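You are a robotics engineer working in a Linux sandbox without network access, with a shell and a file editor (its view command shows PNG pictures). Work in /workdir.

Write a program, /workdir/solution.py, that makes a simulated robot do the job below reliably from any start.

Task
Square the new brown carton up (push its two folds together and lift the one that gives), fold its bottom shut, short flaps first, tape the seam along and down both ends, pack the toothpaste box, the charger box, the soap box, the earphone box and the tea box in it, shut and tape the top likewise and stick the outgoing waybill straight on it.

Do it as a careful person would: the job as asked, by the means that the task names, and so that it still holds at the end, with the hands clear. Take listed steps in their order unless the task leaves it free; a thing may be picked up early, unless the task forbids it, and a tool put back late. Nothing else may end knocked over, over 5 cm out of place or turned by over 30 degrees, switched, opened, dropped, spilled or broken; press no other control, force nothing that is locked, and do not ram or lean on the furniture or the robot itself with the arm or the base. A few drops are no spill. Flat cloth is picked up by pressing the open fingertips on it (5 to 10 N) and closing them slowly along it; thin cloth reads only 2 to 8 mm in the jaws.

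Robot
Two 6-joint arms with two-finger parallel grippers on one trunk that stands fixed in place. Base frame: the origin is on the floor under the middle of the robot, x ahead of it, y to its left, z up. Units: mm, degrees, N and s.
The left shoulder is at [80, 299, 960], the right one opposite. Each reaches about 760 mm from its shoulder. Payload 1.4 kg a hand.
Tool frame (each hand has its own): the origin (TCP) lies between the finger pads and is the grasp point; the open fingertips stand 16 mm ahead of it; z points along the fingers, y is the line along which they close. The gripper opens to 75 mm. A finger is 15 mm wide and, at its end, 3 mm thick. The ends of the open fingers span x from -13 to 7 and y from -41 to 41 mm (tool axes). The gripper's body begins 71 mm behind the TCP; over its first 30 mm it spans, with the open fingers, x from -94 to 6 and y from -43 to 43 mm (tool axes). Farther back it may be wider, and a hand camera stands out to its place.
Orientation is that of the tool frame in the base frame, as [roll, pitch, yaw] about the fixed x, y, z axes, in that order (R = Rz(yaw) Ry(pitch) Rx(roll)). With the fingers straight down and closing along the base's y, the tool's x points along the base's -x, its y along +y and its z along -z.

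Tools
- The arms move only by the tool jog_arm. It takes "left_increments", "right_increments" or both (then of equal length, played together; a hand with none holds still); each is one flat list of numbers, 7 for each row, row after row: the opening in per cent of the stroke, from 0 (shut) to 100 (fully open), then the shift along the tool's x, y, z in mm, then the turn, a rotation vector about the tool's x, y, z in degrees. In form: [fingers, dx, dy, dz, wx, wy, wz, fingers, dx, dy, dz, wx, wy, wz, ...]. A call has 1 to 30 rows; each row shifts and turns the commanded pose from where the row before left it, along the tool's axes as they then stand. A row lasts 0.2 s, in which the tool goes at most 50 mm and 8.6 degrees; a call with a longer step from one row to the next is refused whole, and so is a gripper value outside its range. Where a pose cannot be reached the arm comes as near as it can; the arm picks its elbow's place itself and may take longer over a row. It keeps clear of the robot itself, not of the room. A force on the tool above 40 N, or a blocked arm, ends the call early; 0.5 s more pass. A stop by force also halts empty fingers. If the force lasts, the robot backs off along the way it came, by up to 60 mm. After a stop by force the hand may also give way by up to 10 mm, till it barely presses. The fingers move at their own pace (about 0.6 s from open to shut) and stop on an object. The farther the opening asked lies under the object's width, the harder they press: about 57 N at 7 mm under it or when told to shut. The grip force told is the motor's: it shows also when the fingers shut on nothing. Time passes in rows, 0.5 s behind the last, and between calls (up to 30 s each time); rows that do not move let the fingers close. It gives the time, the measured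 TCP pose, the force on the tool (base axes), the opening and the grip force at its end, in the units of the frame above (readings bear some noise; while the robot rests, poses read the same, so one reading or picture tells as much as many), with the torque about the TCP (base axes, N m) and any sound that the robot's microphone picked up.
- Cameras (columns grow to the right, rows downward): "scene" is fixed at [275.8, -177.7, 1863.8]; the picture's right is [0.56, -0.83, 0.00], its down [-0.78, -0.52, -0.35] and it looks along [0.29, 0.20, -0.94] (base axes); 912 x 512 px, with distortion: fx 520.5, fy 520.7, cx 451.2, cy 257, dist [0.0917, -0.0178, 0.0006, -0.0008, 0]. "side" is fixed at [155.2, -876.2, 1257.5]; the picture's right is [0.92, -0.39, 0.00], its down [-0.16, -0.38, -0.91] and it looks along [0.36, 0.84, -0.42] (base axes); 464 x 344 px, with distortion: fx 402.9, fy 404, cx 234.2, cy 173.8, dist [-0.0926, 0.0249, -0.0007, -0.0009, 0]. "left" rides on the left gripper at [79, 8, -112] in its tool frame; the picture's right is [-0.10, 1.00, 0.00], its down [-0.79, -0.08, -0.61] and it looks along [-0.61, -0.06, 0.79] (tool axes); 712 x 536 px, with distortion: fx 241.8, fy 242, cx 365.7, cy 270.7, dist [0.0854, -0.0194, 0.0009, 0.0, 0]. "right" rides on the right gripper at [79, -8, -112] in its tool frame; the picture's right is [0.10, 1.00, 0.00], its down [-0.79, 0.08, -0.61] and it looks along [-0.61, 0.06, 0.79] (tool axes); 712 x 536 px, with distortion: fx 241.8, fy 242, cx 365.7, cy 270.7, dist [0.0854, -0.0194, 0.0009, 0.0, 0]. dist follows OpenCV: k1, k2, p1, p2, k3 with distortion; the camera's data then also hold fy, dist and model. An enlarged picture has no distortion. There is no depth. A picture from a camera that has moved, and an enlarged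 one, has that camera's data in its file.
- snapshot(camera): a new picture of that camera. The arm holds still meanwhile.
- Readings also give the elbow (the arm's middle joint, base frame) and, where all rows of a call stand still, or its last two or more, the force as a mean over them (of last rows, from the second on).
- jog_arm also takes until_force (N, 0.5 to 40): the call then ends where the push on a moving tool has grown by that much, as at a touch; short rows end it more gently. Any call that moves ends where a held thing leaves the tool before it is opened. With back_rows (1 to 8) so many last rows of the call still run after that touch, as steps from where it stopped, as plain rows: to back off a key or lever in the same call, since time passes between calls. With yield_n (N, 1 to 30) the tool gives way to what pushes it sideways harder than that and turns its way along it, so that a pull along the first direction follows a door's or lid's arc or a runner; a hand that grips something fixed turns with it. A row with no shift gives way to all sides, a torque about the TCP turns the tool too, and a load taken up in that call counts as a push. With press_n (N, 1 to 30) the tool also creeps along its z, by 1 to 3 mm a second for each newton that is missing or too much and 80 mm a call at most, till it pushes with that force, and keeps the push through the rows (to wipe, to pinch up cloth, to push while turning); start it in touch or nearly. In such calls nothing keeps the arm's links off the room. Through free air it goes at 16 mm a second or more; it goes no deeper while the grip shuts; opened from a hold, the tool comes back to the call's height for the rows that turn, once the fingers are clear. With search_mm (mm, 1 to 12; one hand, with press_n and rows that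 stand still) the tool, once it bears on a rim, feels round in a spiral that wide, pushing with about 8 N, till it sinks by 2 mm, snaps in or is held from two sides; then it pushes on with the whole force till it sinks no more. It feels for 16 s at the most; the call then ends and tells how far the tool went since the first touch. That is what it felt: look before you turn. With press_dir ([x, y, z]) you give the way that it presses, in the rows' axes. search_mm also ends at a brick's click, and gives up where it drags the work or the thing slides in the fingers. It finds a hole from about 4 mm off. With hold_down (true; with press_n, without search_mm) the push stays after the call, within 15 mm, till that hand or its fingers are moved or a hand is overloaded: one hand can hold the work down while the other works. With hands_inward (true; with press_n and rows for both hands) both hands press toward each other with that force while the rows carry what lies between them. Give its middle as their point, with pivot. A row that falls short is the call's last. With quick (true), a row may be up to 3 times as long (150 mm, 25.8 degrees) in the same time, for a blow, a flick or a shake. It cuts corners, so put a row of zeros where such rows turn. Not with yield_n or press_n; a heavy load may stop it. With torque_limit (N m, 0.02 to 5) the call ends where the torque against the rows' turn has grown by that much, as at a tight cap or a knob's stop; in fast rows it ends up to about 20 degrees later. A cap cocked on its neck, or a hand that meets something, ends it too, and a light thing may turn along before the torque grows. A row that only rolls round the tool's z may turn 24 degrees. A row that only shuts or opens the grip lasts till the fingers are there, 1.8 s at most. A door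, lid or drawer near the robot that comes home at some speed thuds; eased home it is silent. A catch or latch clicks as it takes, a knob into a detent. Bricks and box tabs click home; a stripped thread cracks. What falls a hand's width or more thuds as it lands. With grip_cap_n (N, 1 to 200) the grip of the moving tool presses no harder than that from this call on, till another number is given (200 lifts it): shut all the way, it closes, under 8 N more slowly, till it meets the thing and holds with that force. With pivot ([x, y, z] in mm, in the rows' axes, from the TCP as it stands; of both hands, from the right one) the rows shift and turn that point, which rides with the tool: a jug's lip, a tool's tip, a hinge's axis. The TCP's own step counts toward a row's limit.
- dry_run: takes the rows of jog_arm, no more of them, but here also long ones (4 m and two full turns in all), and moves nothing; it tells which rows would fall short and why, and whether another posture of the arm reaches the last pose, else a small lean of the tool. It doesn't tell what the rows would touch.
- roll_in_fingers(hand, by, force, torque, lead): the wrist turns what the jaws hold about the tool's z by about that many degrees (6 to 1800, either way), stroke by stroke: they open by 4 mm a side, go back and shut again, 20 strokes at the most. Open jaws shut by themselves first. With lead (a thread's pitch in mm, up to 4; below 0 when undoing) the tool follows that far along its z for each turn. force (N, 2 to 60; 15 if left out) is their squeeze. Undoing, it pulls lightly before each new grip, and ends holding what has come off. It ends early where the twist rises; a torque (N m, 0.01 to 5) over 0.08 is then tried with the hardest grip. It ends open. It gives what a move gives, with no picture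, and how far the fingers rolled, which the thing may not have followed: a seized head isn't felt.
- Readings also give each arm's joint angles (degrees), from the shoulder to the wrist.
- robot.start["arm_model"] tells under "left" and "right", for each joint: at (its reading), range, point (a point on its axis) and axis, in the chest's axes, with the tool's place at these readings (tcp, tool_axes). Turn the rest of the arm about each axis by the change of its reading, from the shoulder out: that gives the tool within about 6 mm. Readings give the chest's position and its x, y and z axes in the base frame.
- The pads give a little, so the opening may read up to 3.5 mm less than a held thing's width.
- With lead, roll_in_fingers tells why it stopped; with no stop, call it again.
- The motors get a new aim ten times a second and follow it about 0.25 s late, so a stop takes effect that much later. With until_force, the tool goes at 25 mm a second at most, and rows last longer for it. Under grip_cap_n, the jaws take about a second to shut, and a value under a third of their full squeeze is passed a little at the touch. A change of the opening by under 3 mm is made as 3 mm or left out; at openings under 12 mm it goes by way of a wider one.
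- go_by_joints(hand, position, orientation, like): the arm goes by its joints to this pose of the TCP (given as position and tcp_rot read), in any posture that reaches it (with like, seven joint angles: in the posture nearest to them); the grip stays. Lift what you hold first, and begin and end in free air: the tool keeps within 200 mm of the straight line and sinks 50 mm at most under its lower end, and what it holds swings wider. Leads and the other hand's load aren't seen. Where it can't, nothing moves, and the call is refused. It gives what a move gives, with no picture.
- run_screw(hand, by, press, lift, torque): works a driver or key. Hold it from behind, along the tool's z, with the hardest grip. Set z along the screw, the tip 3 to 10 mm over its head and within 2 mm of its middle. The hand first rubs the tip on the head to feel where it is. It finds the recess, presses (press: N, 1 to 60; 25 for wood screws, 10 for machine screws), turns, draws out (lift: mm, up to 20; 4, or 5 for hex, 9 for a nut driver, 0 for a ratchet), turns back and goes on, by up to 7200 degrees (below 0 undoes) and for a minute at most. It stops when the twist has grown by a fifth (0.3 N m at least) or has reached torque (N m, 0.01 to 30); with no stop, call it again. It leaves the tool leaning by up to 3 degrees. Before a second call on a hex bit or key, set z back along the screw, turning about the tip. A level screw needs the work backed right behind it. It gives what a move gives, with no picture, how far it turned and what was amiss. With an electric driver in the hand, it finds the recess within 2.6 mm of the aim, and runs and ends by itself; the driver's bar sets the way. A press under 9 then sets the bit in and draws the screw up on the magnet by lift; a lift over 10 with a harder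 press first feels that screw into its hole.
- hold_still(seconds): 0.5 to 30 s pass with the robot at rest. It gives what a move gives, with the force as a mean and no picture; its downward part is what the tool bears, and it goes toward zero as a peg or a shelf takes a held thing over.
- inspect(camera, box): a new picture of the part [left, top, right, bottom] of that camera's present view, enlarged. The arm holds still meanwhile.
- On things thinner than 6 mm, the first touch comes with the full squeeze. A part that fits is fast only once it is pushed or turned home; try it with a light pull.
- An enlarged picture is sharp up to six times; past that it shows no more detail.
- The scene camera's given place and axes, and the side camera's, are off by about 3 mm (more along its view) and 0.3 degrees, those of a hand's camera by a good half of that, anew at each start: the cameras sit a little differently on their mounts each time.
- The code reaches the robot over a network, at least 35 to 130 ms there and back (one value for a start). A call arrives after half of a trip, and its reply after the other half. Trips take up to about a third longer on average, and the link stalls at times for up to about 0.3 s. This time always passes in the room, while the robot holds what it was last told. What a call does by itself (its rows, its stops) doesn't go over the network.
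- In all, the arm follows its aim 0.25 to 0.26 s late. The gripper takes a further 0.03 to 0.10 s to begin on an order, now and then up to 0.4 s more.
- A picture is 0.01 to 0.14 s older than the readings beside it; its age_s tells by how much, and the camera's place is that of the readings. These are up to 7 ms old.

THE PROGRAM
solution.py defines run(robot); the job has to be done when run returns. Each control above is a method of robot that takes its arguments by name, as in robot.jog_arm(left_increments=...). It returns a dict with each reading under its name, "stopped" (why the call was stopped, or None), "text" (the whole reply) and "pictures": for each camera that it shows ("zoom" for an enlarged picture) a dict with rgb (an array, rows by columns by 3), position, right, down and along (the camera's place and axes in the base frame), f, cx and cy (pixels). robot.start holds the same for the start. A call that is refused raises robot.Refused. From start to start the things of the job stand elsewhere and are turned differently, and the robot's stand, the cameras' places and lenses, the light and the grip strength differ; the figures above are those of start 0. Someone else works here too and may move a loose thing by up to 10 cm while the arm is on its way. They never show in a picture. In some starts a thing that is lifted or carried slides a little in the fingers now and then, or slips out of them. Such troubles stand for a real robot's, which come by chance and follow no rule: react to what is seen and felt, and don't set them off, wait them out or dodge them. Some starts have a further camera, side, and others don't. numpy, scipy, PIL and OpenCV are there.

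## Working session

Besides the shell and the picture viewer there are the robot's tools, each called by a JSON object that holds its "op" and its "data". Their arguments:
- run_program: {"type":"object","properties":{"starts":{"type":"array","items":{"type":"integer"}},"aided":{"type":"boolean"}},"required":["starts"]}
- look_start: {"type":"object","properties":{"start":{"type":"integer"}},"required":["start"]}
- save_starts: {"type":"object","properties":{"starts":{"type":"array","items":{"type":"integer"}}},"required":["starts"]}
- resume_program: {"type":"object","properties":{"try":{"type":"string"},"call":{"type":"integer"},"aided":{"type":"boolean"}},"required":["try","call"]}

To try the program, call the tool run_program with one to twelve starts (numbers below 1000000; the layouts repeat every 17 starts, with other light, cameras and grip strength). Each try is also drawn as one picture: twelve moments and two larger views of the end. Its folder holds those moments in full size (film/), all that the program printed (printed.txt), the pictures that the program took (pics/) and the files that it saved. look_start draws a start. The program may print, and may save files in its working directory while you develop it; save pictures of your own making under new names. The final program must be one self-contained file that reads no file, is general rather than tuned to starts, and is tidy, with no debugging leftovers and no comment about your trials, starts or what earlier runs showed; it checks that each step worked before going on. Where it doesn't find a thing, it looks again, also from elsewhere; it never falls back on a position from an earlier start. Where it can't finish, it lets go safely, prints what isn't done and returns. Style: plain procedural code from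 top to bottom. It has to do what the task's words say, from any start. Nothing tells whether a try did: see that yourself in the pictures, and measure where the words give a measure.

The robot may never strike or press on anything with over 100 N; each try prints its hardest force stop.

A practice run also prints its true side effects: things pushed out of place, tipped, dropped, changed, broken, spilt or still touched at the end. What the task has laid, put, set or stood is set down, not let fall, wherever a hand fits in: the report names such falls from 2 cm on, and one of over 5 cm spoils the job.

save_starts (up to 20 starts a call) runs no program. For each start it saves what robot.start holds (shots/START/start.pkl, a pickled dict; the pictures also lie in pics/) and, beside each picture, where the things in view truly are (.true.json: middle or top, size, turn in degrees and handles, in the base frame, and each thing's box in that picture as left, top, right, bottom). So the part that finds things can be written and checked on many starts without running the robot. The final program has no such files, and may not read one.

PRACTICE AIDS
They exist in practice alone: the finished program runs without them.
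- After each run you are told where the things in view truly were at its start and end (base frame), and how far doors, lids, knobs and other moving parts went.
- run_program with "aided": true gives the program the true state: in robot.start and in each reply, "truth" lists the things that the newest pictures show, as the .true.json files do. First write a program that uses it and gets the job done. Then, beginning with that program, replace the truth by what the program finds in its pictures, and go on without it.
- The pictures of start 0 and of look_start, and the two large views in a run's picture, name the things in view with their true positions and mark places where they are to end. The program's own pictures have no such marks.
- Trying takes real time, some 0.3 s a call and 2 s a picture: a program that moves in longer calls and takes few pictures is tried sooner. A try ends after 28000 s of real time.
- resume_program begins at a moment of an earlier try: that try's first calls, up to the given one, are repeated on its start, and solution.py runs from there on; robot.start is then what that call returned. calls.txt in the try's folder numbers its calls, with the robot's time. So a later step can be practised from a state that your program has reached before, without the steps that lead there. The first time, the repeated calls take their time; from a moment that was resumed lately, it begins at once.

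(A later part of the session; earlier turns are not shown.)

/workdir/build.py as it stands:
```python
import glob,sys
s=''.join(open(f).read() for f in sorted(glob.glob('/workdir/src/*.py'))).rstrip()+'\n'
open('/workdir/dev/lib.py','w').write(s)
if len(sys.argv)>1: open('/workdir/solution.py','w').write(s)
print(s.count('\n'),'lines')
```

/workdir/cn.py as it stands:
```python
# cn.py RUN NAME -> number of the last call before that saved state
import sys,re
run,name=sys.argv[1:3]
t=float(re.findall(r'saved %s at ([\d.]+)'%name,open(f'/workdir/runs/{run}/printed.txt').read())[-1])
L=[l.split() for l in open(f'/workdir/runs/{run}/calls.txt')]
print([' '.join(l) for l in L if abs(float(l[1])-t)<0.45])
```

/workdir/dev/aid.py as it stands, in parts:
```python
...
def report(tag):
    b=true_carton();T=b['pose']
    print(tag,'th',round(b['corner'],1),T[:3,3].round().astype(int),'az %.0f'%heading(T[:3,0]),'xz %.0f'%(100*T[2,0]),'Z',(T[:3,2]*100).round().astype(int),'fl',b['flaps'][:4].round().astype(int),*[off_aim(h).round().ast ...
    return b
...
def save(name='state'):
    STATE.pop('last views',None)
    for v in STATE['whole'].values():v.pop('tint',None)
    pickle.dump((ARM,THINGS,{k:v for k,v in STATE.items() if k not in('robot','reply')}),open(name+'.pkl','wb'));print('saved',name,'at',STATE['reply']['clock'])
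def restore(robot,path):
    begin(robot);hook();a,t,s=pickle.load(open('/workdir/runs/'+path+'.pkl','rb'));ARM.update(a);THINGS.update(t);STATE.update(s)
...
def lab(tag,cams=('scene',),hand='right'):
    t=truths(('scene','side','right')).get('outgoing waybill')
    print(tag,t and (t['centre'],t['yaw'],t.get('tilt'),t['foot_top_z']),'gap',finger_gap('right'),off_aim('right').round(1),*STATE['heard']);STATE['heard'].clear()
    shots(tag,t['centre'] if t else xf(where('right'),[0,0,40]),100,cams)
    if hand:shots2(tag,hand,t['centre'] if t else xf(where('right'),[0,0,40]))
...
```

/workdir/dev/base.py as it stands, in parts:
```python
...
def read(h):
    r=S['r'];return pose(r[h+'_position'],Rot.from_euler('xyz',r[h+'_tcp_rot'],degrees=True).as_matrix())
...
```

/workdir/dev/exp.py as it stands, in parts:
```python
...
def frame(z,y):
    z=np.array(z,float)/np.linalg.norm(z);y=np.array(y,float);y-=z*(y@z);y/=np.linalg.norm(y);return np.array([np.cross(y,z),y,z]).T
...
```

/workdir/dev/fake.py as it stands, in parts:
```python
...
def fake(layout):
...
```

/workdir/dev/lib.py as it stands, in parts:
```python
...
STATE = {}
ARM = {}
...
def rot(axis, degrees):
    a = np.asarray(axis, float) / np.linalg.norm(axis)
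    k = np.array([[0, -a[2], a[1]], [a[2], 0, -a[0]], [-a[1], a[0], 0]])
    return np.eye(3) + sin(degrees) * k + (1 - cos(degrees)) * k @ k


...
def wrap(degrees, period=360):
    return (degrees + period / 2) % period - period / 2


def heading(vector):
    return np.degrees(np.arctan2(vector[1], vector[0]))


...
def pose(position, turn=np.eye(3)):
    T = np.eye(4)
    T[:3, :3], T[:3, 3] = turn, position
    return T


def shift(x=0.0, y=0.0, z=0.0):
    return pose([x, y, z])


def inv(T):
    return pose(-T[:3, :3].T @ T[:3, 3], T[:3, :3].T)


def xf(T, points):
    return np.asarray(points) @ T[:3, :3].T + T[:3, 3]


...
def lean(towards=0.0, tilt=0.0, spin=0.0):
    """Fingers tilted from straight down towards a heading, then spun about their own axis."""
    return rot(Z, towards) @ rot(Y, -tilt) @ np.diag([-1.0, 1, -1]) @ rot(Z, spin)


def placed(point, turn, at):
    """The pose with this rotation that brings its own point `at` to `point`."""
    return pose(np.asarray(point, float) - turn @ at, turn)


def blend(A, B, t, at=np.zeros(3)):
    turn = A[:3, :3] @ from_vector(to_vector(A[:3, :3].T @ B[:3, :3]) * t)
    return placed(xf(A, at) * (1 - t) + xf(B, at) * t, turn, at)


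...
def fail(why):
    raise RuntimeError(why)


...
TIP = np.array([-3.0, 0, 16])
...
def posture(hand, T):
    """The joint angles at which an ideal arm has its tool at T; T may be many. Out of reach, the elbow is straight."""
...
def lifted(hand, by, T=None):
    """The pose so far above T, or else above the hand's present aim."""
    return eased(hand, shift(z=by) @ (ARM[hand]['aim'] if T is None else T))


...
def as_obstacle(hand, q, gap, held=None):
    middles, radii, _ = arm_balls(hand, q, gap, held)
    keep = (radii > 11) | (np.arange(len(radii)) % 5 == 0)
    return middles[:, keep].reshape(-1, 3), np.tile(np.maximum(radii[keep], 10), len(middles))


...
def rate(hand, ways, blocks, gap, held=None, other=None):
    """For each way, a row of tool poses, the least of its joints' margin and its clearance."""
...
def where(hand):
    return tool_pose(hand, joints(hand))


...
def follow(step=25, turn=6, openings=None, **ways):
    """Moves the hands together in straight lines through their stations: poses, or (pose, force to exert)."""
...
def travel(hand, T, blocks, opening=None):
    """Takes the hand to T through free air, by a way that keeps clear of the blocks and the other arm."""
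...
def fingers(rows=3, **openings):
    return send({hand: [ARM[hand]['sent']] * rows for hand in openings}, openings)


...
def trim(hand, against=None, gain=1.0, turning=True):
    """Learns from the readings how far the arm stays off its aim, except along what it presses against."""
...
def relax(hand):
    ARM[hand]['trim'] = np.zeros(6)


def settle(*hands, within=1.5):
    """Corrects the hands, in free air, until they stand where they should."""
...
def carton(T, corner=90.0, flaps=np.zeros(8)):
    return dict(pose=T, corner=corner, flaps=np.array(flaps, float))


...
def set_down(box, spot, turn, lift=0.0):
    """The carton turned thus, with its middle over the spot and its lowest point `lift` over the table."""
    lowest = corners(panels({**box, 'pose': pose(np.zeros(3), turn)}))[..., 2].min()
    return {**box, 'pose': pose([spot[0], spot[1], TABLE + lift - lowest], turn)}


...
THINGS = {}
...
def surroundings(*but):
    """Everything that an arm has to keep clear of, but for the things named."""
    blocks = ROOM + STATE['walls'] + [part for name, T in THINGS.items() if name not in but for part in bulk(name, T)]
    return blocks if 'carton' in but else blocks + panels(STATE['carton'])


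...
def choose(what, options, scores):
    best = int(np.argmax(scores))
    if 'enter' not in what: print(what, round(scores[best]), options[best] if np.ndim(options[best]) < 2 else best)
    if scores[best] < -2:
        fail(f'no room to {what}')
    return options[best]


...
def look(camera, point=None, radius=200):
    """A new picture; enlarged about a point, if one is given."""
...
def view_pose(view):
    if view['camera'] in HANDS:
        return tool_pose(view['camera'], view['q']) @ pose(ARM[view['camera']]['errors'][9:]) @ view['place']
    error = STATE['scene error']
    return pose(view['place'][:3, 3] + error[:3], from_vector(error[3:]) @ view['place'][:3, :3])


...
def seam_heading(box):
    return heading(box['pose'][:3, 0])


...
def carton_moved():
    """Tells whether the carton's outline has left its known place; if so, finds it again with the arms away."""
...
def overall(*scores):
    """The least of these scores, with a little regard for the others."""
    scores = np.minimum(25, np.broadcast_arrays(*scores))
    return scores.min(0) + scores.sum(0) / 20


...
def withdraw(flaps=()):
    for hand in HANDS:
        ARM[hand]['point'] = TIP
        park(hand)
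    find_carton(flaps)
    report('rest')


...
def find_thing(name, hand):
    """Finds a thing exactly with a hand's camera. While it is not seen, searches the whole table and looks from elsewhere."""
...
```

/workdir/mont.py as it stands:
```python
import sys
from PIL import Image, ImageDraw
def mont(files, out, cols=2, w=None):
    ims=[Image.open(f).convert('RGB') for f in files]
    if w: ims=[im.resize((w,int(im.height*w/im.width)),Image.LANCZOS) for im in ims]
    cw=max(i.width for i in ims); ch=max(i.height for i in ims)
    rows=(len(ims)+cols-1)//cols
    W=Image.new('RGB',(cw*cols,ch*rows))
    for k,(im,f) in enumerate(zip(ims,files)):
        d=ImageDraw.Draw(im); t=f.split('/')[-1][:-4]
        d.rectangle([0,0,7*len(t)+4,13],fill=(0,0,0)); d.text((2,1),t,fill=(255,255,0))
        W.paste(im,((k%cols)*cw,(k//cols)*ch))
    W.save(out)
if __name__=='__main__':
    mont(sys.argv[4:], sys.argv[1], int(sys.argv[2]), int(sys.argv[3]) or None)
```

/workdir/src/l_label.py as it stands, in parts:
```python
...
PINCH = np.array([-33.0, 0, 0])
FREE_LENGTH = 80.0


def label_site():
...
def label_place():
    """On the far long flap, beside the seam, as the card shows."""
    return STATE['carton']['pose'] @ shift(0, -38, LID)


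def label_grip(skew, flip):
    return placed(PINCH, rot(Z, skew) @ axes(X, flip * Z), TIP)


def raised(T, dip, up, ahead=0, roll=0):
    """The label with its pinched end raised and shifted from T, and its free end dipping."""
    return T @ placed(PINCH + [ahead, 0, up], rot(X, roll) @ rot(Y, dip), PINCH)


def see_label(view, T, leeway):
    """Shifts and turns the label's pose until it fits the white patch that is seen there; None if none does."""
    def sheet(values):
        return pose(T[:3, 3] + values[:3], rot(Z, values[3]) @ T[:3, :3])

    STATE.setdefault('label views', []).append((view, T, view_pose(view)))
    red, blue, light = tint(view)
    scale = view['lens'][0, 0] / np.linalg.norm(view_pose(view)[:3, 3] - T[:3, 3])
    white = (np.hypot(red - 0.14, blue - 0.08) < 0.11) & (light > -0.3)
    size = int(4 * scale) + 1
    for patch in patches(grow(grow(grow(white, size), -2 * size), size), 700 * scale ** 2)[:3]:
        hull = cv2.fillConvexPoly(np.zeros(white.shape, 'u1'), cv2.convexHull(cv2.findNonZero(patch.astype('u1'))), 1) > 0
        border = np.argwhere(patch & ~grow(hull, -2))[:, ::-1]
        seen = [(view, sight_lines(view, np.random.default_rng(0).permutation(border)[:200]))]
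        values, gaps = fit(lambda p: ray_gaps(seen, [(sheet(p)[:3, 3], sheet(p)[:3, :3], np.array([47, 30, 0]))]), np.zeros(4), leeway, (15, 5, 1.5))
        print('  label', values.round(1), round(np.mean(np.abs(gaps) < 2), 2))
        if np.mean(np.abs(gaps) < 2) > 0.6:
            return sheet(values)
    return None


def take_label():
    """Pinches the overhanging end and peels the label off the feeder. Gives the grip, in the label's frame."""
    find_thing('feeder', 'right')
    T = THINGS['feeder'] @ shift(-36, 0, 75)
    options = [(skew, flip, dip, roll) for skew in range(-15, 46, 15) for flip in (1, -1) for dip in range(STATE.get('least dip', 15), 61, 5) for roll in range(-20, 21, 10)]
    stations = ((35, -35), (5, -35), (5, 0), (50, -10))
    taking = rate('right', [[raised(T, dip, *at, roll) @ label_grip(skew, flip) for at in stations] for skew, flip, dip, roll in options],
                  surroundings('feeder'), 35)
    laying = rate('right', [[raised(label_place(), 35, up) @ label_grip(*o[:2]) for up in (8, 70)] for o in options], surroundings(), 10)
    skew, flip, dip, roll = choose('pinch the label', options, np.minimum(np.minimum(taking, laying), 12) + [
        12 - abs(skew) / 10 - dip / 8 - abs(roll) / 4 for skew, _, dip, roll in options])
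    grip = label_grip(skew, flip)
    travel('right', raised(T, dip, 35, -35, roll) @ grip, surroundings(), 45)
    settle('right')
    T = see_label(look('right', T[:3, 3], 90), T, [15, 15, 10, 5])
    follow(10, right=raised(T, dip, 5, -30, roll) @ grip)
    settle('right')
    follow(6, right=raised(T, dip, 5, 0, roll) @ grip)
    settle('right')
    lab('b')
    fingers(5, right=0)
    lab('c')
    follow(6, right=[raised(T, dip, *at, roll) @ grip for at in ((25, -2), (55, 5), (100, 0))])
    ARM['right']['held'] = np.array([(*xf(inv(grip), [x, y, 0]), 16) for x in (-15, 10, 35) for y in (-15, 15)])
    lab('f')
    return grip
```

{"op": "resume_program", "data": {"try": "099_start0", "call": 1096, "aided": true}}

```text
start 0: the program ran to its end; ended at 1529 s after 111 calls; force stops 0; side effects: send waybill is still touched; picture: runs/103_start0/film.png
truly, at the start (base frame, mm): new brown carton middle [505.0, 99.0, 752.0], turned -68.0 degrees; toothpaste box middle [484.0, 305.0, 767.0], turned -7.0 degrees; new brown carton inside top [463.0, 82.0, 828.0], turned -68.0 degrees; charger box middle [617.0, 342.0, 767.0], turned -9.0 degrees; soap box middle [493.0, 398.0, 765.0], turned 154.0 degrees; earphone box middle [725.0, 379.0, 764.0], turned 6.0 degrees; tea box middle [676.0, 196.0, 770.0], turned 105.0 degrees; outgoing waybill middle [545.0, -448.0, 825.0], turned -69.0 degrees; new brown carton front bottom flap middle [422.0, 66.0, 752.0], turned to 0.0 degrees (shut 90.0, open 0.0); new brown carton left bottom flap middle [413.0, 100.0, 758.0], turned to 0.0 degrees (shut 90.0, open 0.0); new brown carton back bottom flap middle [478.0, -74.0, 761.0], turned to 0.0 degrees (shut 90.0, open 0.0); new brown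 carton left wall middle [492.0, 131.0, 758.0], turned to 2.0 degrees (shut 90.0, open 0.0); new brown carton right bottom flap middle [495.0, -105.0, 754.0], turned to -0.0 degrees (shut 90.0, open 0.0); door lever middle [189.0, 572.0, 1021.0], turned to -0.0 degrees (shut 0.0, open 40.0); new brown carton left top flap middle [571.0, 163.0, 758.0], turned to 0.0 degrees (shut 90.0, open 0.0); new brown carton back wall middle [560.0, -41.0, 761.0], turned to 178.0 degrees (shut 90.0, open 0.0)
truly, at the end (base frame, mm): new brown carton middle [512.0, 7.0, 802.0], turned -116.0 degrees; charger box middle [423.0, 64.0, 773.0], turned 63.0 degrees; outgoing waybill middle [482.0, 37.0, 898.0], turned -26.0 degrees; new brown carton front top flap middle [478.0, 24.0, 853.0], turned to 90.3 degrees (shut 90.0, open 0.0); new brown carton right top flap middle [408.0, -28.0, 849.0], turned to 90.0 degrees (shut 90.0, open 0.0); new brown carton back top flap middle [406.0, 52.0, 853.0], turned to 90.3 degrees (shut 90.0, open 0.0); new brown carton left top flap middle [475.0, 103.0, 849.0], turned to 90.3 degrees (shut 90.0, open 0.0); new brown carton right wall middle [393.0, -63.0, 802.0], turned to 87.4 degrees (shut 90.0, open 0.0); new brown carton back wall middle [371.0, 69.0, 802.0], turned to 92.6 degrees (shut 90.0, open 0.0); new brown carton left wall middle [491.0, 138.0, 802.0], turned to 87.4 degrees (shut 90.0, open 0.0); blue tape gun middle [561.0, -254.0, 779.0], turned 8.0 degrees; leaflet middle [880.0, 67.0, 883.0], turned -96.0 degrees; door lever middle [189.0, 572.0, 1021.0], turned to -0.0 degrees (shut 0.0, open 40.0)
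truly, parts that move: new brown carton front bottom flap turns from 90 (shut) to 0 (open) degrees: 0 at the start, 0 to 0 on the way, 0 at the end; new brown carton left bottom flap turns from 90 (shut) to 0 (open) degrees: 0 at the start, 0 to 89.7 on the way, 89.7 at the end; new brown carton back bottom flap turns from 90 (shut) to 0 (open) degrees: 0 at the start, 0 to 0 on the way, 0 at the end; new brown carton left wall turns from 90 (shut) to 0 (open) degrees: 2 at the start, 2 to 87.5 on the way, 87.4 at the end; new brown carton right bottom flap turns from 90 (shut) to 0 (open) degrees: -0 at the start, -0 to -0 on the way, -0 at the end; door lever turns from 0 (shut) to 40 (open) degrees: -0 at the start, -0 to -0 on the way, -0 at the end; new brown carton left top flap turns from 90 (shut) to 0 (open) degrees: 0 at the start, 0 to 90.3 on the way, 90.3 at the end; new brown carton back wall turns from 90 (shut) to 0 (open) degrees: 178 at the start, 92.5 to 178 on the way, 92.6 at the end
press on the carton 29 43
press on the carton 29 43
dragged th 92.5 [429 -22 801] az 133 xz 0 Z [  0   0 100] fl [90 90 90 90] [-9 -8  2] [5 5 3] give 56 78
dragged th 92.6 [430  -5 801] az 112 xz 0 Z [  0   0 100] fl [90 90 90 90] [-5 -2  1] [1 3 4] give 52 75
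dragged th 92.6 [434  10 801] az 96 xz 0 Z [  0   0 100] fl [90 90 90 90] [-6  0  1] [3 0 4] give 50 73
dragged th 92.6 [438  24 801] az 80 xz 0 Z [  0   0 100] fl [90 90 90 90] [-5  3  1] [ 7 -4  4] give 48 71
dragged th 92.6 [442  38 801] az 64 xz -0 Z [  0   0 100] fl [90 90 90 90] [-2  6  1] [ 8 -9  5] give 45 71
  found [434.  33.] 63.5 91.7 [90. 90. 90. 90. 90. 90. 90. 90.] 0.96
rest th 92.6 [442  38 801] az 64 xz 0 Z [  0   0 100] fl [90 90 90 90] [-6 -1 -2] [-2  4  2] give 3 6
  near gun 0.44 [ 3. -1.] 0
  near gun 0.6 [-7. -6.] 1
take the gun 12 40
  near gun 0.21 [14.  9.] -4
  gap 21.8 [-4.3 -0.6 -1.6]
saved home at 1485.7
  near feeder 0.65 [-3. -9.] -1
pinch the label 17 (0, 1, 55, 0)
  label [-3.3  3.2  3.   0.2] 0.95
b ([545.0, -448.0, 825.0], -69.0, 0, [824.0, 826.0]) gap 33.7 [ 2.  -0.8  1.1]
c ([551.0, -449.0, 839.0], -70.0, 2, [825.0, 852.0]) gap 0.0 [ 4.8 -2.1 17.6]
f ([530.0, -449.0, 888.0], -70.0, 60, [847.0, 928.0]) gap 0.0 [-0.9  0.7 -0.7]
saved lifted at 1519.7
  label [ 0.4  3.6 -1.9  0.3] 1.0
g ([482.0, 37.0, 898.0], -26.0, 43, [867.0, 929.0]) gap 0.0 [-2.5 -0.4 -2.2]
saved over at 1529.3
```

```bash
cd /workdir && R=runs/103_start0; python3 mont.py view/m.png 3 500 $R/b_hand.png $R/c_hand.png $R/f_hand.png $R/g_hand.png $R/g_scene.png $R/g_side.png; python3 cn.py 103_start0 over; python3 cn.py 103_start0 home
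```

```text
['1206 1529.3 s hold_still', '1207 1529.4 s inspect']
['1156 1485.7 s jog_arm']
```

View /workdir/view/m.png

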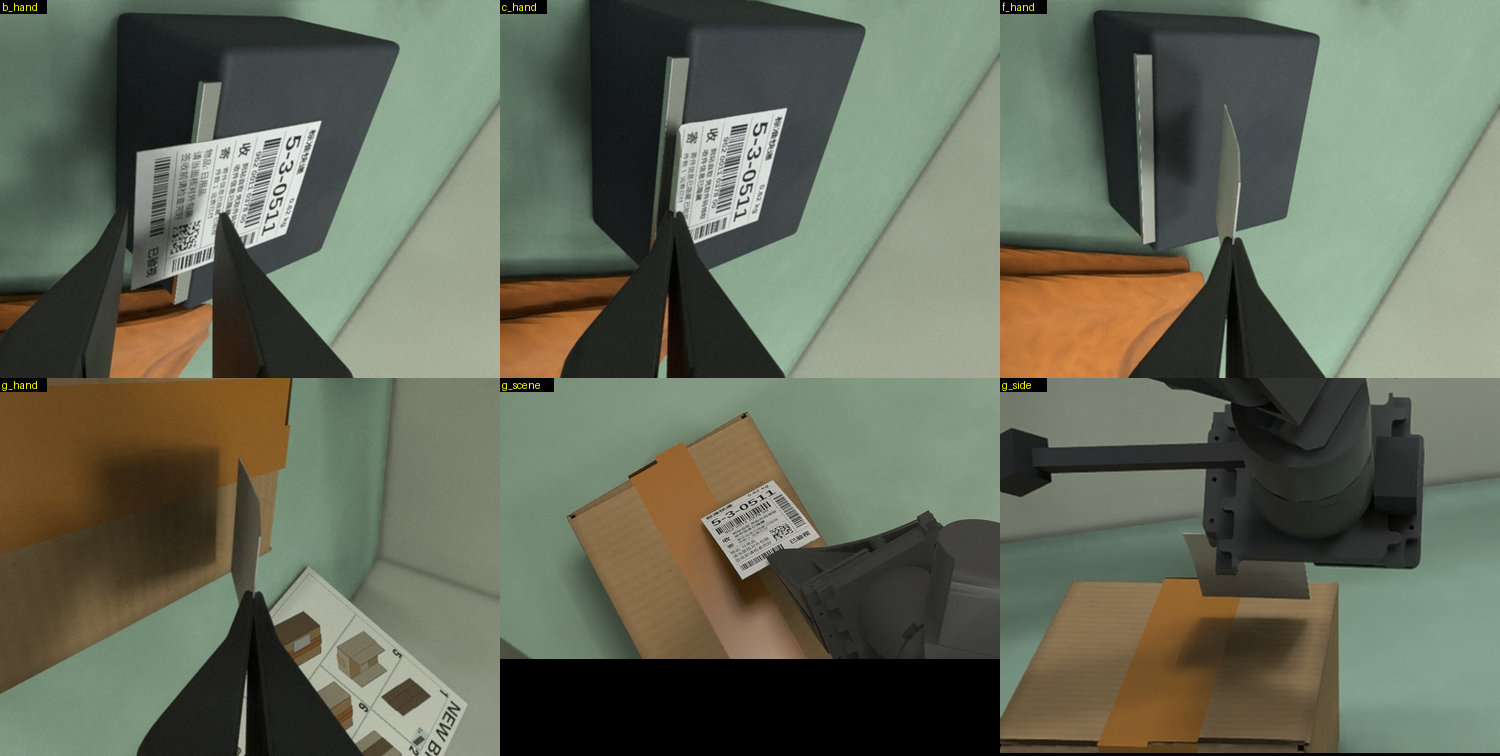

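```bash
cd /workdir && cat >> src/l_label.py <<'E'


def pressing_turn(hand, spots, others):
    """How a hand's shut fingertips best stand on these spots of the label's frame, their edge across the label."""
    P = label_place()
    turns = [P[:3, :3] @ rot(X, roll) @ rot(Y, tilt) @ lean(spin=spin) for tilt in range(-40, 41, 10) for roll in (0, -8, 8) for spin in (90, -90, 70, -70, 110, -110)]
    ways = [[placed(xf(P, [x, y, up]), turn, TIP) for x, y in spots for up in (0, 30)] for turn in turns]
    return choose('press on the label', turns, np.minimum(rate(hand, ways, surroundings('carton'), 0, None, others), 20) + 5
                  - 20 * np.abs([(P[:3, 1] @ turn)[1:] for turn in turns]).sum(1))


def stick_label(grip):
    """Lays the label down from its free end, presses it on with the left hand and draws the right fingers out."""
    P = label_place()
    turn = pressing_turn('left', [(38, 0), (0, 0)], as_obstacle('right', posture('right', raised(P, 35, 8) @ grip), 10))

    def left(x, y, up, force=0):
        return placed(xf(P, [x, y, up]), turn, TIP), -force * Z

    aim, hanging = P, raised(P, 43, 75, 18)
    travel('right', raised(aim, 35, 75, 18) @ grip, surroundings())
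    for _ in range(3):
        settle('right')
        T = see_label(look('scene', P[:3, 3], 130), hanging, [15, 15, 5, 8])
        if np.linalg.norm((T - hanging)[:2, 3]) < 3 and abs(wrap(heading(T[:3, 0]) - heading(P[:3, 0]))) < 1:
            break
        aim = hanging @ inv(T) @ aim
        follow(6, 2, right=raised(aim, 35, 75, 18) @ grip)
    ARM['right']['held'] = None
    for up in (50, 36, 22, 8):
        follow(5, right=raised(aim, 35, up, FREE_LENGTH + 1 - np.sqrt(FREE_LENGTH ** 2 - up ** 2) - 2) @ grip)
        settle('right', within=2.5)
        lab('d%d' % up, hand=None)
    lab('h', ('scene', 'side'))
    travel('left', left(38, 0, 30)[0], surroundings(), 0)
    settle('left')
    for x in (38, 22, 6):
        follow(8, left=[left(x, 0, 8), left(x, 0, 0), left(x, 0, 0, 10)] + [left(x, 0, 0), left(x, 0, 8)] * (x > 6))
    lab('i', ('scene', 'side'))
    save('pressed')
    low = ARM['right']['aim']
    follow(4, openings={'right': 16}, right=[shift(z=4) @ low] * 4)
    lab('j', ('scene', 'side'))
    follow(4, right=pose(P[:3, :3] @ [-35, 0, 8]) @ low)
    lab('k', ('scene', 'side'))
    follow(10, right=pose(P[:3, :3] @ [-70, 0, 50]) @ low)
    lab('l', ('scene', 'side'))
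    save('free')
E
python3 build.py
cat > solution.py <<'E'
import sys; sys.path.insert(0,'/workdir/dev')
from aid import *
def run(robot):
    restore(robot,'103_start0/over')
    stick_label(STATE['grip'])
E
```

```text
1978 lines
```

{"op": "resume_program", "data": {"try": "103_start0", "call": 1207, "aided": true}}

```text
start 0: the program ran to its end; ended at 1588 s after 85 calls; force stops 0; side effects: send waybill is still touched; picture: runs/104_start0/film.png
truly, at the start (base frame, mm): new brown carton middle [505.0, 99.0, 752.0], turned -68.0 degrees; toothpaste box middle [484.0, 305.0, 767.0], turned -7.0 degrees; new brown carton inside top [463.0, 82.0, 828.0], turned -68.0 degrees; charger box middle [617.0, 342.0, 767.0], turned -9.0 degrees; soap box middle [493.0, 398.0, 765.0], turned 154.0 degrees; earphone box middle [725.0, 379.0, 764.0], turned 6.0 degrees; tea box middle [676.0, 196.0, 770.0], turned 105.0 degrees; outgoing waybill middle [545.0, -448.0, 825.0], turned -69.0 degrees; new brown carton front bottom flap middle [422.0, 66.0, 752.0], turned to 0.0 degrees (shut 90.0, open 0.0); new brown carton left bottom flap middle [413.0, 100.0, 758.0], turned to 0.0 degrees (shut 90.0, open 0.0); new brown carton back bottom flap middle [478.0, -74.0, 761.0], turned to 0.0 degrees (shut 90.0, open 0.0); new brown carton left wall middle [492.0, 131.0, 758.0], turned to 2.0 degrees (shut 90.0, open 0.0); new brown carton right bottom flap middle [495.0, -105.0, 754.0], turned to -0.0 degrees (shut 90.0, open 0.0); door lever middle [189.0, 572.0, 1021.0], turned to -0.0 degrees (shut 0.0, open 40.0); new brown carton left top flap middle [571.0, 163.0, 758.0], turned to 0.0 degrees (shut 90.0, open 0.0); new brown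 carton back wall middle [560.0, -41.0, 761.0], turned to 178.0 degrees (shut 90.0, open 0.0)
truly, at the end (base frame, mm): new brown carton middle [513.0, 6.0, 802.0], turned -116.0 degrees; outgoing waybill middle [478.0, 25.0, 856.0], turned -25.0 degrees; new brown carton front top flap middle [478.0, 23.0, 853.0], turned to 90.3 degrees (shut 90.0, open 0.0); new brown carton left top flap middle [475.0, 102.0, 849.0], turned to 90.2 degrees (shut 90.0, open 0.0); new brown carton back top flap middle [406.0, 50.0, 853.0], turned to 89.9 degrees (shut 90.0, open 0.0); new brown carton right top flap middle [409.0, -29.0, 849.0], turned to 90.0 degrees (shut 90.0, open 0.0); new brown carton right wall middle [394.0, -64.0, 802.0], turned to 87.4 degrees (shut 90.0, open 0.0); new brown carton left wall middle [490.0, 137.0, 802.0], turned to 87.4 degrees (shut 90.0, open 0.0); new brown carton back wall middle [372.0, 67.0, 802.0], turned to 92.6 degrees (shut 90.0, open 0.0); blue tape gun middle [561.0, -254.0, 779.0], turned 8.0 degrees; label feeder middle [579.0, -435.0, 787.0], turned -69.0 degrees; leaflet middle [880.0, 67.0, 883.0], turned -96.0 degrees
truly, parts that move: new brown carton front bottom flap turns from 90 (shut) to 0 (open) degrees: 0 at the start, 0 to 0 on the way, 0 at the end; new brown carton left bottom flap turns from 90 (shut) to 0 (open) degrees: 0 at the start, 0 to 89.7 on the way, 89.7 at the end; new brown carton back bottom flap turns from 90 (shut) to 0 (open) degrees: 0 at the start, 0 to 0 on the way, 0 at the end; new brown carton left wall turns from 90 (shut) to 0 (open) degrees: 2 at the start, 2 to 87.5 on the way, 87.4 at the end; new brown carton right bottom flap turns from 90 (shut) to 0 (open) degrees: -0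 at the start, -0 to 89.7 on the way, 89.7 at the end; door lever turns from 0 (shut) to 40 (open) degrees: -0 at the start, -0 to -0 on the way, -0 at the end; new brown carton left top flap turns from 90 (shut) to 0 (open) degrees: 0 at the start, 0 to 90.3 on the way, 90.2 at the end; new brown carton back wall turns from 90 (shut) to 0 (open) degrees: 178 at the start, 92.5 to 178 on the way, 92.6 at the end
press on the label 2 98
  label [ 3.9  5.5  0.5 -0.2] 0.98
  label [ 2.1  2.3  1.1 -0.1] 0.86
  label [-3.2 -2.6 -0.4  0.3] 0.95
d50 ([483.0, 33.0, 880.0], -26.0, 34, [854.0, 907.0]) gap 0.0 [-0.8  0.5  1.1]
d36 ([479.0, 30.0, 873.0], -26.0, 22, [854.0, 892.0]) gap 0.0 [-1.5  1.2  0.5]
d22 ([478.0, 28.0, 866.0], -26.0, 4, [855.0, 877.0]) gap 0.0 [-0.7  1.9  0. ]
d8 ([478.0, 27.0, 863.0], -25.0, 1, [854.0, 872.0]) gap 0.2 [0.8 2.4 5.7]
h ([478.0, 27.0, 863.0], -25.0, 1, [854.0, 872.0]) gap 0.2 [0.8 2.4 5.7]
i ([479.0, 27.0, 863.0], -25.0, 0, [854.0, 871.0]) gap 0.2 [1.2 2.1 5.7]
saved pressed at 1574.3
j ([478.0, 25.0, 857.0], -25.0, 0, [854.0, 860.0]) gap 11.7 [ 0.8 -0.  -2.8]
k ([478.0, 25.0, 856.0], -25.0, 0, [854.0, 858.0]) gap 11.9 [ 0.9 -0.7 -6.3]
l ([478.0, 25.0, 856.0], -25.0, 0, [854.0, 857.0]) gap 12.1 [ -6.2  -8.  -22.6]
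saved free at 1587.9
```

```bash
cd /workdir && R=runs/104_start0; python3 mont.py view/m.png 4 400 $R/h_hand.png $R/i_hand.png $R/j_hand.png $R/k_hand.png $R/l_hand.png $R/h_scene.png $R/l_scene.png $R/l_side.png; python3 cn.py 104_start0 free; python3 cn.py 104_start0 pressed
```

```text
['1291 1587.9 s hold_still', '1292 1588.0 s inspect']
['1267 1574.3 s hold_still', '1268 1574.4 s inspect']
```

View /workdir/view/m.png

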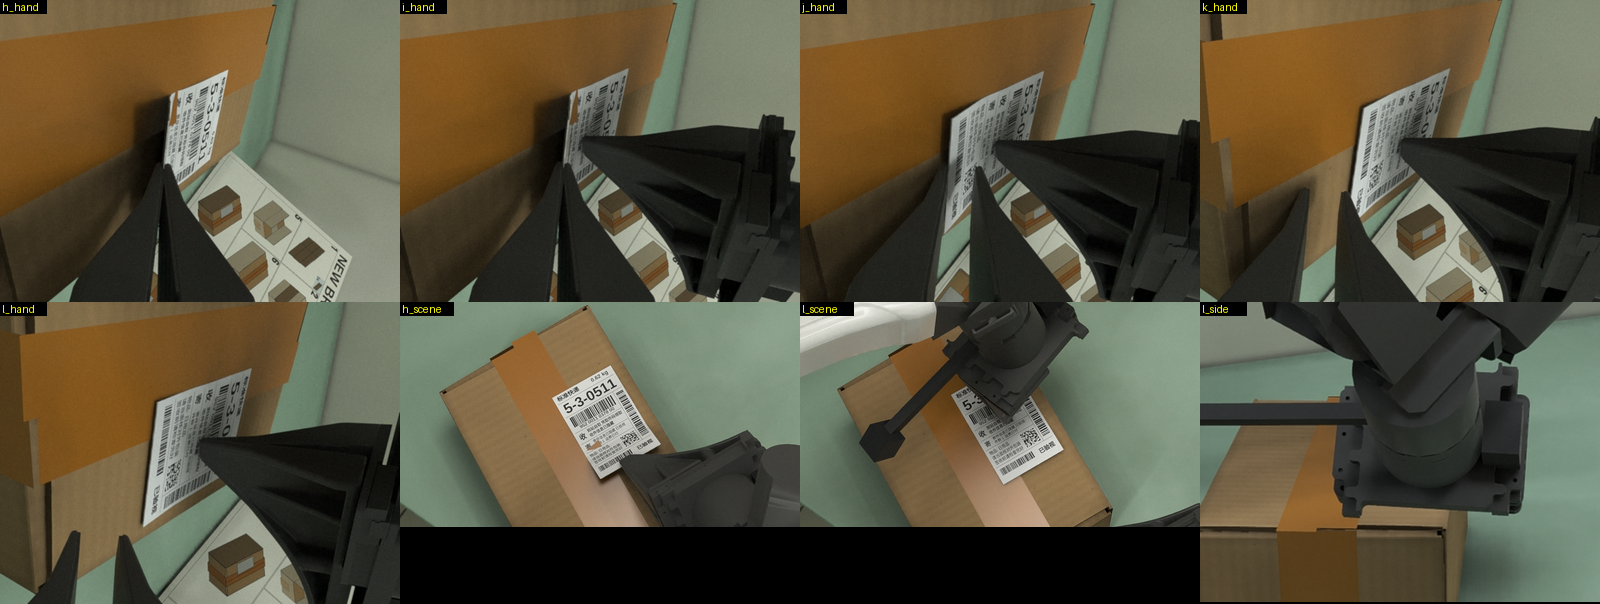

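```bash
cd /workdir && python3 - <<'E'
p='src/l_label.py';s=open(p).read()
a=s.index('def take_label')
s=s[:a]+'''def take_label():
    """Pinches the overhanging end and peels the label off the feeder. Gives the grip, in the label's frame."""
    options = [(skew, flip, dip, roll) for skew in range(-15, 46, 15) for flip in (1, -1) for dip in range(15, 66, 5) for roll in range(-20, 21, 10)]
    laying = rate('right', [[raised(label_place(), LAYING_DIP, up) @ label_grip(*o[:2]) for up in (8, 70)] for o in options], surroundings(), 10)
    cost = np.array([abs(skew) / 6 + dip / 10 + abs(roll) / 4 for skew, _, dip, roll in options])
    for _ in range(4):
        find_thing('feeder', 'right')
        T = THINGS['feeder'] @ shift(-36, 0, 75)
        taking = rate('right', [[raised(T, dip, *at, roll) @ label_grip(skew, flip) for at in ((35, -35), (5, -30), (5, 0), (55, 5))]
                                for skew, flip, dip, roll in options], surroundings('feeder'), 35)
        skew, flip, dip, roll = choose('pinch the label', options, np.minimum(np.minimum(taking, laying), 12) + 12 - cost)
        grip = label_grip(skew, flip)
        travel('right', raised(T, dip, 35, -35, roll) @ grip, surroundings(), 45)
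        settle('right')
        T = see_label(look('right', T[:3, 3], 90), T, [15, 15, 10, 5])
        if T is None:
            continue
        for at in ((5, -30), (5, 0)):
            follow(8, right=raised(T, dip, *at, roll) @ grip)
            settle('right')
        fingers(5, right=0)
        relax('right')
        lab('c')
        follow(6, right=[raised(T, dip, *at, roll) @ grip for at in ((25, -2), (55, 5))] + [lifted('right', 50, raised(T, dip, 55, 5, roll) @ grip)])
        ARM['right']['held'] = np.array([(*xf(inv(grip), [x, y, 0]), 16) for x in (-15, 10, 35) for y in (-15, 15)])
        aim = hang_label(grip)
        if aim is not None:
            return grip, aim
        ARM['right']['held'] = None
    fail('the waybill does not come off the feeder')


def hang_label(grip):
    """Brings the label over its place and turns it straight. Gives that place as the arm has to aim at it, or None if no label is seen."""
    aim = label_place()
    hanging = raised(aim, LAYING_DIP + 8, 75, 18)
    travel('right', raised(aim, LAYING_DIP, 75, 18) @ grip, surroundings())
    if carton_moved():
        return hang_label(grip)
    for attempt in range(3):
        settle('right')
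        T = see_label(look('scene', hanging[:3, 3], 130), hanging, [15, 15, 5, 8])
        if T is None:
            return aim if attempt else None
        if np.linalg.norm((T - hanging)[:2, 3]) < 4 and abs(wrap(heading(T[:3, 0]) - heading(hanging[:3, 0]))) < 1:
            break
        aim = blend(aim, hanging @ inv(T) @ aim, 0.8)
        follow(6, 2, right=raised(aim, LAYING_DIP, 75, 18) @ grip)
    return aim


def stick_label():
    """Lays the label down from its free end, pins it with the left hand, draws the right fingers out and wipes it on."""
    grip, aim = take_label()
    P, low = label_place(), raised(aim, LAYING_DIP, 8) @ grip
    along, holding = P[:3, 0], pose(-58 * P[:3, 0] - 8 * Z) @ low
    turns = [P[:3, :3] @ rot(Y, tilt) @ lean(spin=spin) for tilt in range(0, 41, 10) for spin in range(-180, 180, 15)]
    scores = [rate('left', [[placed(xf(P, [x, y, up]), turn, TIP) for x in (45, end) for y in (-24, 24) for up in (0, 30)] for turn in turns],
                   surroundings('carton'), 0, None, as_obstacle('right', posture('right', T), 10)) for end, T in ((4, low), (-48, holding))]
    turn = choose('press on the label', turns, overall(*scores) + 10 - 10 * np.abs([(P[:3, 1] @ turn)[1] for turn in turns]))

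    def left(x, y, up, force=np.zeros(3)):
        return placed(xf(P, [x, y, up]), turn, TIP), force

    ARM['right']['held'] = None
    for up in (50, 36, 22, 10):
        follow(5, right=raised(aim, LAYING_DIP, up, FREE_LENGTH - 1 - np.sqrt(FREE_LENGTH ** 2 - up ** 2)) @ grip)
        settle('right', within=2.5 if up > 20 else 8)
    travel('left', left(38, 0, 30)[0], surroundings(), 0)
    settle('left')
    for x in (38, 22, 6):
        follow(8, left=[ARM['left']['aim'], lifted('left', 8), left(x, 0, 8), left(x, 0, 0), left(x, 0, 0, -10 * Z)])
    lab('i')
    relax('right')
    follow(4, openings={'right': 16}, right=[shift(z=4) @ low] * 4 + [pose(8 * Z - 35 * along) @ low, shift(z=18) @ holding])
    follow(8, openings={'right': 0}, right=[shift(z=18) @ holding] * 3 + [holding, (holding, -14 * Z)])
    lab('j')
    for y in (0, -12, 12, -24, 24):
        follow(12, left=[ARM['left']['aim'], lifted('left', 12), left(43, y, 12), left(43, y, 0), left(43, y, 0, -7 * Z)], right=(holding, -14 * Z))
        for x in np.linspace(43, -48, 4)[1:]:
            follow(8, left=left(x, y, 0, -4 * along - 7 * Z), right=(holding, 3 * along - 14 * Z))
            trim('left', Z, 0.6, turning=False)
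            print(xf(inv(P) @ where('left'), TIP).round(), end=' ')
        relax('left')
        report('wiped')
    follow(12, left=[ARM['left']['aim'], lifted('left', 50)], right=[holding, lifted('right', 50, holding)])
    withdraw()
    T = see_label(look('scene', label_place()[:3, 3], 130), label_place(), [15, 15, 1, 8])
    lab('l', ('scene', 'side'))
    if T is None or abs(wrap(heading(T[:3, 0]) - seam_heading(STATE['carton']))) > 5:
        fail('the waybill is not seen lying straight on the carton')
'''
s=s.replace("FREE_LENGTH = 80.0\n","FREE_LENGTH = 80.0\nLAYING_DIP = 35\n").replace("    STATE.setdefault('label views', []).append((view, T, view_pose(view)))\n","")
open(p,'w').write(s)
E
python3 build.py
cat > solution.py <<'E'
import sys; sys.path.insert(0,'/workdir/dev')
from aid import *
def run(robot):
    restore(robot,'103_start0/home')
    stick_label()
E
```

```text
1995 lines
```

{"op": "resume_program", "data": {"try": "103_start0", "call": 1156, "aided": true}}

```text
start 0: the program crashed; ended at 1524 s after 32 calls; force stops 0; side effects: send waybill is still touched; picture: runs/105_start0/film.png
truly, at the start (base frame, mm): new brown carton middle [505.0, 99.0, 752.0], turned -68.0 degrees; toothpaste box middle [484.0, 305.0, 767.0], turned -7.0 degrees; new brown carton inside top [463.0, 82.0, 828.0], turned -68.0 degrees; charger box middle [617.0, 342.0, 767.0], turned -9.0 degrees; soap box middle [493.0, 398.0, 765.0], turned 154.0 degrees; earphone box middle [725.0, 379.0, 764.0], turned 6.0 degrees; tea box middle [676.0, 196.0, 770.0], turned 105.0 degrees; outgoing waybill middle [545.0, -448.0, 825.0], turned -69.0 degrees; new brown carton front bottom flap middle [422.0, 66.0, 752.0], turned to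 0.0 degrees (shut 90.0, open 0.0); new brown carton left bottom flap middle [413.0, 100.0, 758.0], turned to 0.0 degrees (shut 90.0, open 0.0); new brown carton back bottom flap middle [478.0, -74.0, 761.0], turned to 0.0 degrees (shut 90.0, open 0.0); new brown carton left wall middle [492.0, 131.0, 758.0], turned to 2.0 degrees (shut 90.0, open 0.0); new brown carton right bottom flap middle [495.0, -105.0, 754.0], turned to -0.0 degrees (shut 90.0, open 0.0); door lever middle [189.0, 572.0, 1021.0], turned to -0.0 degrees (shut 0.0, open 40.0); new brown carton left top flap middle [571.0, 163.0, 758.0], turned to 0.0 degrees (shut 90.0, open 0.0); new brown carton back wall middle [560.0, -41.0, 761.0], turned to 178.0 degrees (shut 90.0, open 0.0)
truly, at the end (base frame, mm): new brown carton middle [512.0, 7.0, 802.0], turned -116.0 degrees; outgoing waybill middle [479.0, 27.0, 905.0], turned -26.0 degrees; new brown carton front top flap middle [478.0, 24.0, 853.0], turned to 90.3 degrees (shut 90.0, open 0.0); new brown carton right top flap middle [408.0, -28.0, 849.0], turned to 90.0 degrees (shut 90.0, open 0.0); new brown carton back top flap middle [406.0, 52.0, 853.0], turned to 90.3 degrees (shut 90.0, open 0.0); new brown carton left top flap middle [475.0, 103.0, 849.0], turned to 90.3 degrees (shut 90.0, open 0.0); new brown carton right wall middle [393.0, -63.0, 802.0], turned to 87.4 degrees (shut 90.0, open 0.0); new brown carton back wall middle [371.0, 69.0, 802.0], turned to 92.6 degrees (shut 90.0, open 0.0); new brown carton left wall middle [491.0, 138.0, 802.0], turned to 87.4 degrees (shut 90.0, open 0.0); blue tape gun middle [561.0, -254.0, 779.0], turned 8.0 degrees; leaflet middle [880.0, 67.0, 883.0], turned -96.0 degrees; door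 lever middle [189.0, 572.0, 1021.0], turned to -0.0 degrees (shut 0.0, open 40.0)
truly, parts that move: new brown carton front bottom flap turns from 90 (shut) to 0 (open) degrees: 0 at the start, 0 to 0 on the way, 0 at the end; new brown carton left bottom flap turns from 90 (shut) to 0 (open) degrees: 0 at the start, 0 to 0 on the way, 0 at the end; new brown carton back bottom flap turns from 90 (shut) to 0 (open) degrees: 0 at the start, 0 to 0 on the way, 0 at the end; new brown carton left wall turns from 90 (shut) to 0 (open) degrees: 2 at the start, 2 to 87.5 on the way, 87.4 at the end; new brown carton right bottom flap turns from 90 (shut) to 0 (open) degrees: -0 at the start, -0 to -0 on the way, -0 at the end; door lever turns from 0 (shut) to 40 (open) degrees: -0 at the start, -0 to -0 on the way, -0 at the end; new brown carton left top flap turns from 90 (shut) to 0 (open) degrees: 0 at the start, 0 to 90.3 on the way, 90.3 at the end; new brown carton back wall turns from 90 (shut) to 0 (open) degrees: 178 at the start, 92.5 to 178 on the way, 92.6 at the end
  near feeder 0.66 [-3. -9.] -1
pinch the label 22 (0, 1, 15, 0)
  label [-1.6  5.8  1.1  2. ] 0.96
c ([545.0, -448.0, 829.0], -69.0, 0, [825.0, 833.0]) gap 0.2 [-0.9  1.7  2.4]
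  label [ 5.6 -2.   0.9 -2. ] 0.9
  label [-1.1 -3.5 -0.5  0. ] 1.0
press on the label -4 50
Traceback (most recent call last):
  File "solution.py", line 5, in run
    stick_label()
    ~~~~~~~~~~~^^
  File "/workdir/dev/lib.py", line 1964, in stick_label
    turn = choose('press on the label', turns, overall(*scores) + 10 - 10 * np.abs([(P[:3, 1] @ turn)[1] for turn in turns]))
  File "/workdir/dev/lib.py", line 592, in choose
    fail(f'no room to {what}')
    ~~~~^^^^^^^^^^^^^^^^^^^^^^
  File "/workdir/dev/lib.py", line 104, in fail
    raise RuntimeError(why)
RuntimeError: no room to press on the label
```

```bash
cd /workdir && cat > t23.py <<'E'
import sys; sys.path.insert(0,'/workdir/dev')
from fake import *
r=fake(0);THINGS.clear()
for site in ([434,33,63],[410,40,60],[450,40,60],[410,40,45],[380,60,45],[450,80,45]):
  STATE['carton']=set_down(carton(np.eye(4),90,[90]*8),site[:2],rot(Z,site[2]));P=label_place()
  for skew in (0,30):
    low=raised(P,35,8)@label_grip(skew,1);holding=pose(-58*P[:3,0]-8*Z)@low
    opts=[(t,roll,sp) for t in range(-30,41,10) for roll in (-20,-10,0,10,20) for sp in range(-180,180,15)]
    turns=[P[:3,:3]@rot(X,roll)@rot(Y,t)@lean(spin=sp) for t,roll,sp in opts]
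    ways=lambda end:[[placed(xf(P,[x,y,up]),turn,TIP) for x in (45,end) for y in (-24,24) for up in (0,30)] for turn in turns]
    s0=rate('left',ways(-48),surroundings('carton'),0)
    s=[rate('left',ways(end),surroundings('carton'),0,None,as_obstacle('right',posture('right',T),10)) for end,T in ((4,low),(-48,holding))]
    m=np.min(s,0);k=np.argmax(m)
    lev=np.array([abs(T[2,0])<0.1 and abs(P[:3,1]@T[:,0])>0.8 for T in turns]);j=np.argmax(np.where(lev,m,-99))
    print(site,skew,'right',round(rate('right',[[low,holding]],surroundings('carton'),0)[0]),'best',opts[k],round(s0[k]),round(s[0][k]),round(s[1][k]),'level',opts[j],round(s0[j]),round(s[0][j]),round(s[1][j]))
E
python3 t23.py
```

```text
[434, 33, 63] 0 right 39 best (40, -20, 0) 34 37 34 level (30, -20, 60) 31 32 31
[434, 33, 63] 30 right 39 best (40, -20, 0) 34 37 34 level (30, -20, 60) 31 32 31
[410, 40, 60] 0 right 41 best (40, -20, 0) 34 37 34 level (40, -20, 60) 32 33 32
[410, 40, 60] 30 right 37 best (40, -20, 0) 34 37 34 level (40, -20, 60) 32 33 32
[450, 40, 60] 0 right 38 best (30, -20, 0) 33 36 33 level (30, -20, 60) -9 -9 -9
[450, 40, 60] 30 right 39 best (30, -20, 0) 33 36 33 level (30, -20, 60) -9 -9 -9
[410, 40, 45] 0 right 29 best (20, -20, -15) 32 34 32 level (-30, -10, 105) -1 -7 -1
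[410, 40, 45] 30 right 38 best (10, -20, -15) 32 33 32 level (-30, 0, 90) -21 -21 -21
[380, 60, 45] 0 right 23 best (20, -20, -15) 35 36 35 level (30, -20, 60) 25 25 25
[380, 60, 45] 30 right 38 best (10, -20, 0) 35 36 35 level (30, -20, 60) 25 25 25
[450, 80, 45] 0 right 38 best (20, -20, -30) 30 30 30 level (-30, 0, 90) -21 -21 -21
[450, 80, 45] 30 right 35 best (10, -20, -15) 33 35 33 level (-30, 0, 90) -21 -21 -21
```

```bash
cd /workdir && python3 - <<'E'
p='src/l_label.py';s=open(p).read()
s=s.replace("""    turns = [P[:3, :3] @ rot(Y, tilt) @ lean(spin=spin) for tilt in range(0, 41, 10) for spin in range(-180, 180, 15)]
""","""    turns = [lean(heading(-along) + aside, tilt, spin) for aside in range(0, 121, 10) for tilt in range(10, 46, 5) for spin in (-90, 90)]
""").replace("overall(*scores) + 10 - 10 * np.abs([(P[:3, 1] @ turn)[1] for turn in turns]))","overall(*scores) + 20 * np.abs([P[:3, 1] @ turn[:, 0] for turn in turns]))")
open(p,'w').write(s)
E
python3 build.py
```

```text
1995 lines
```

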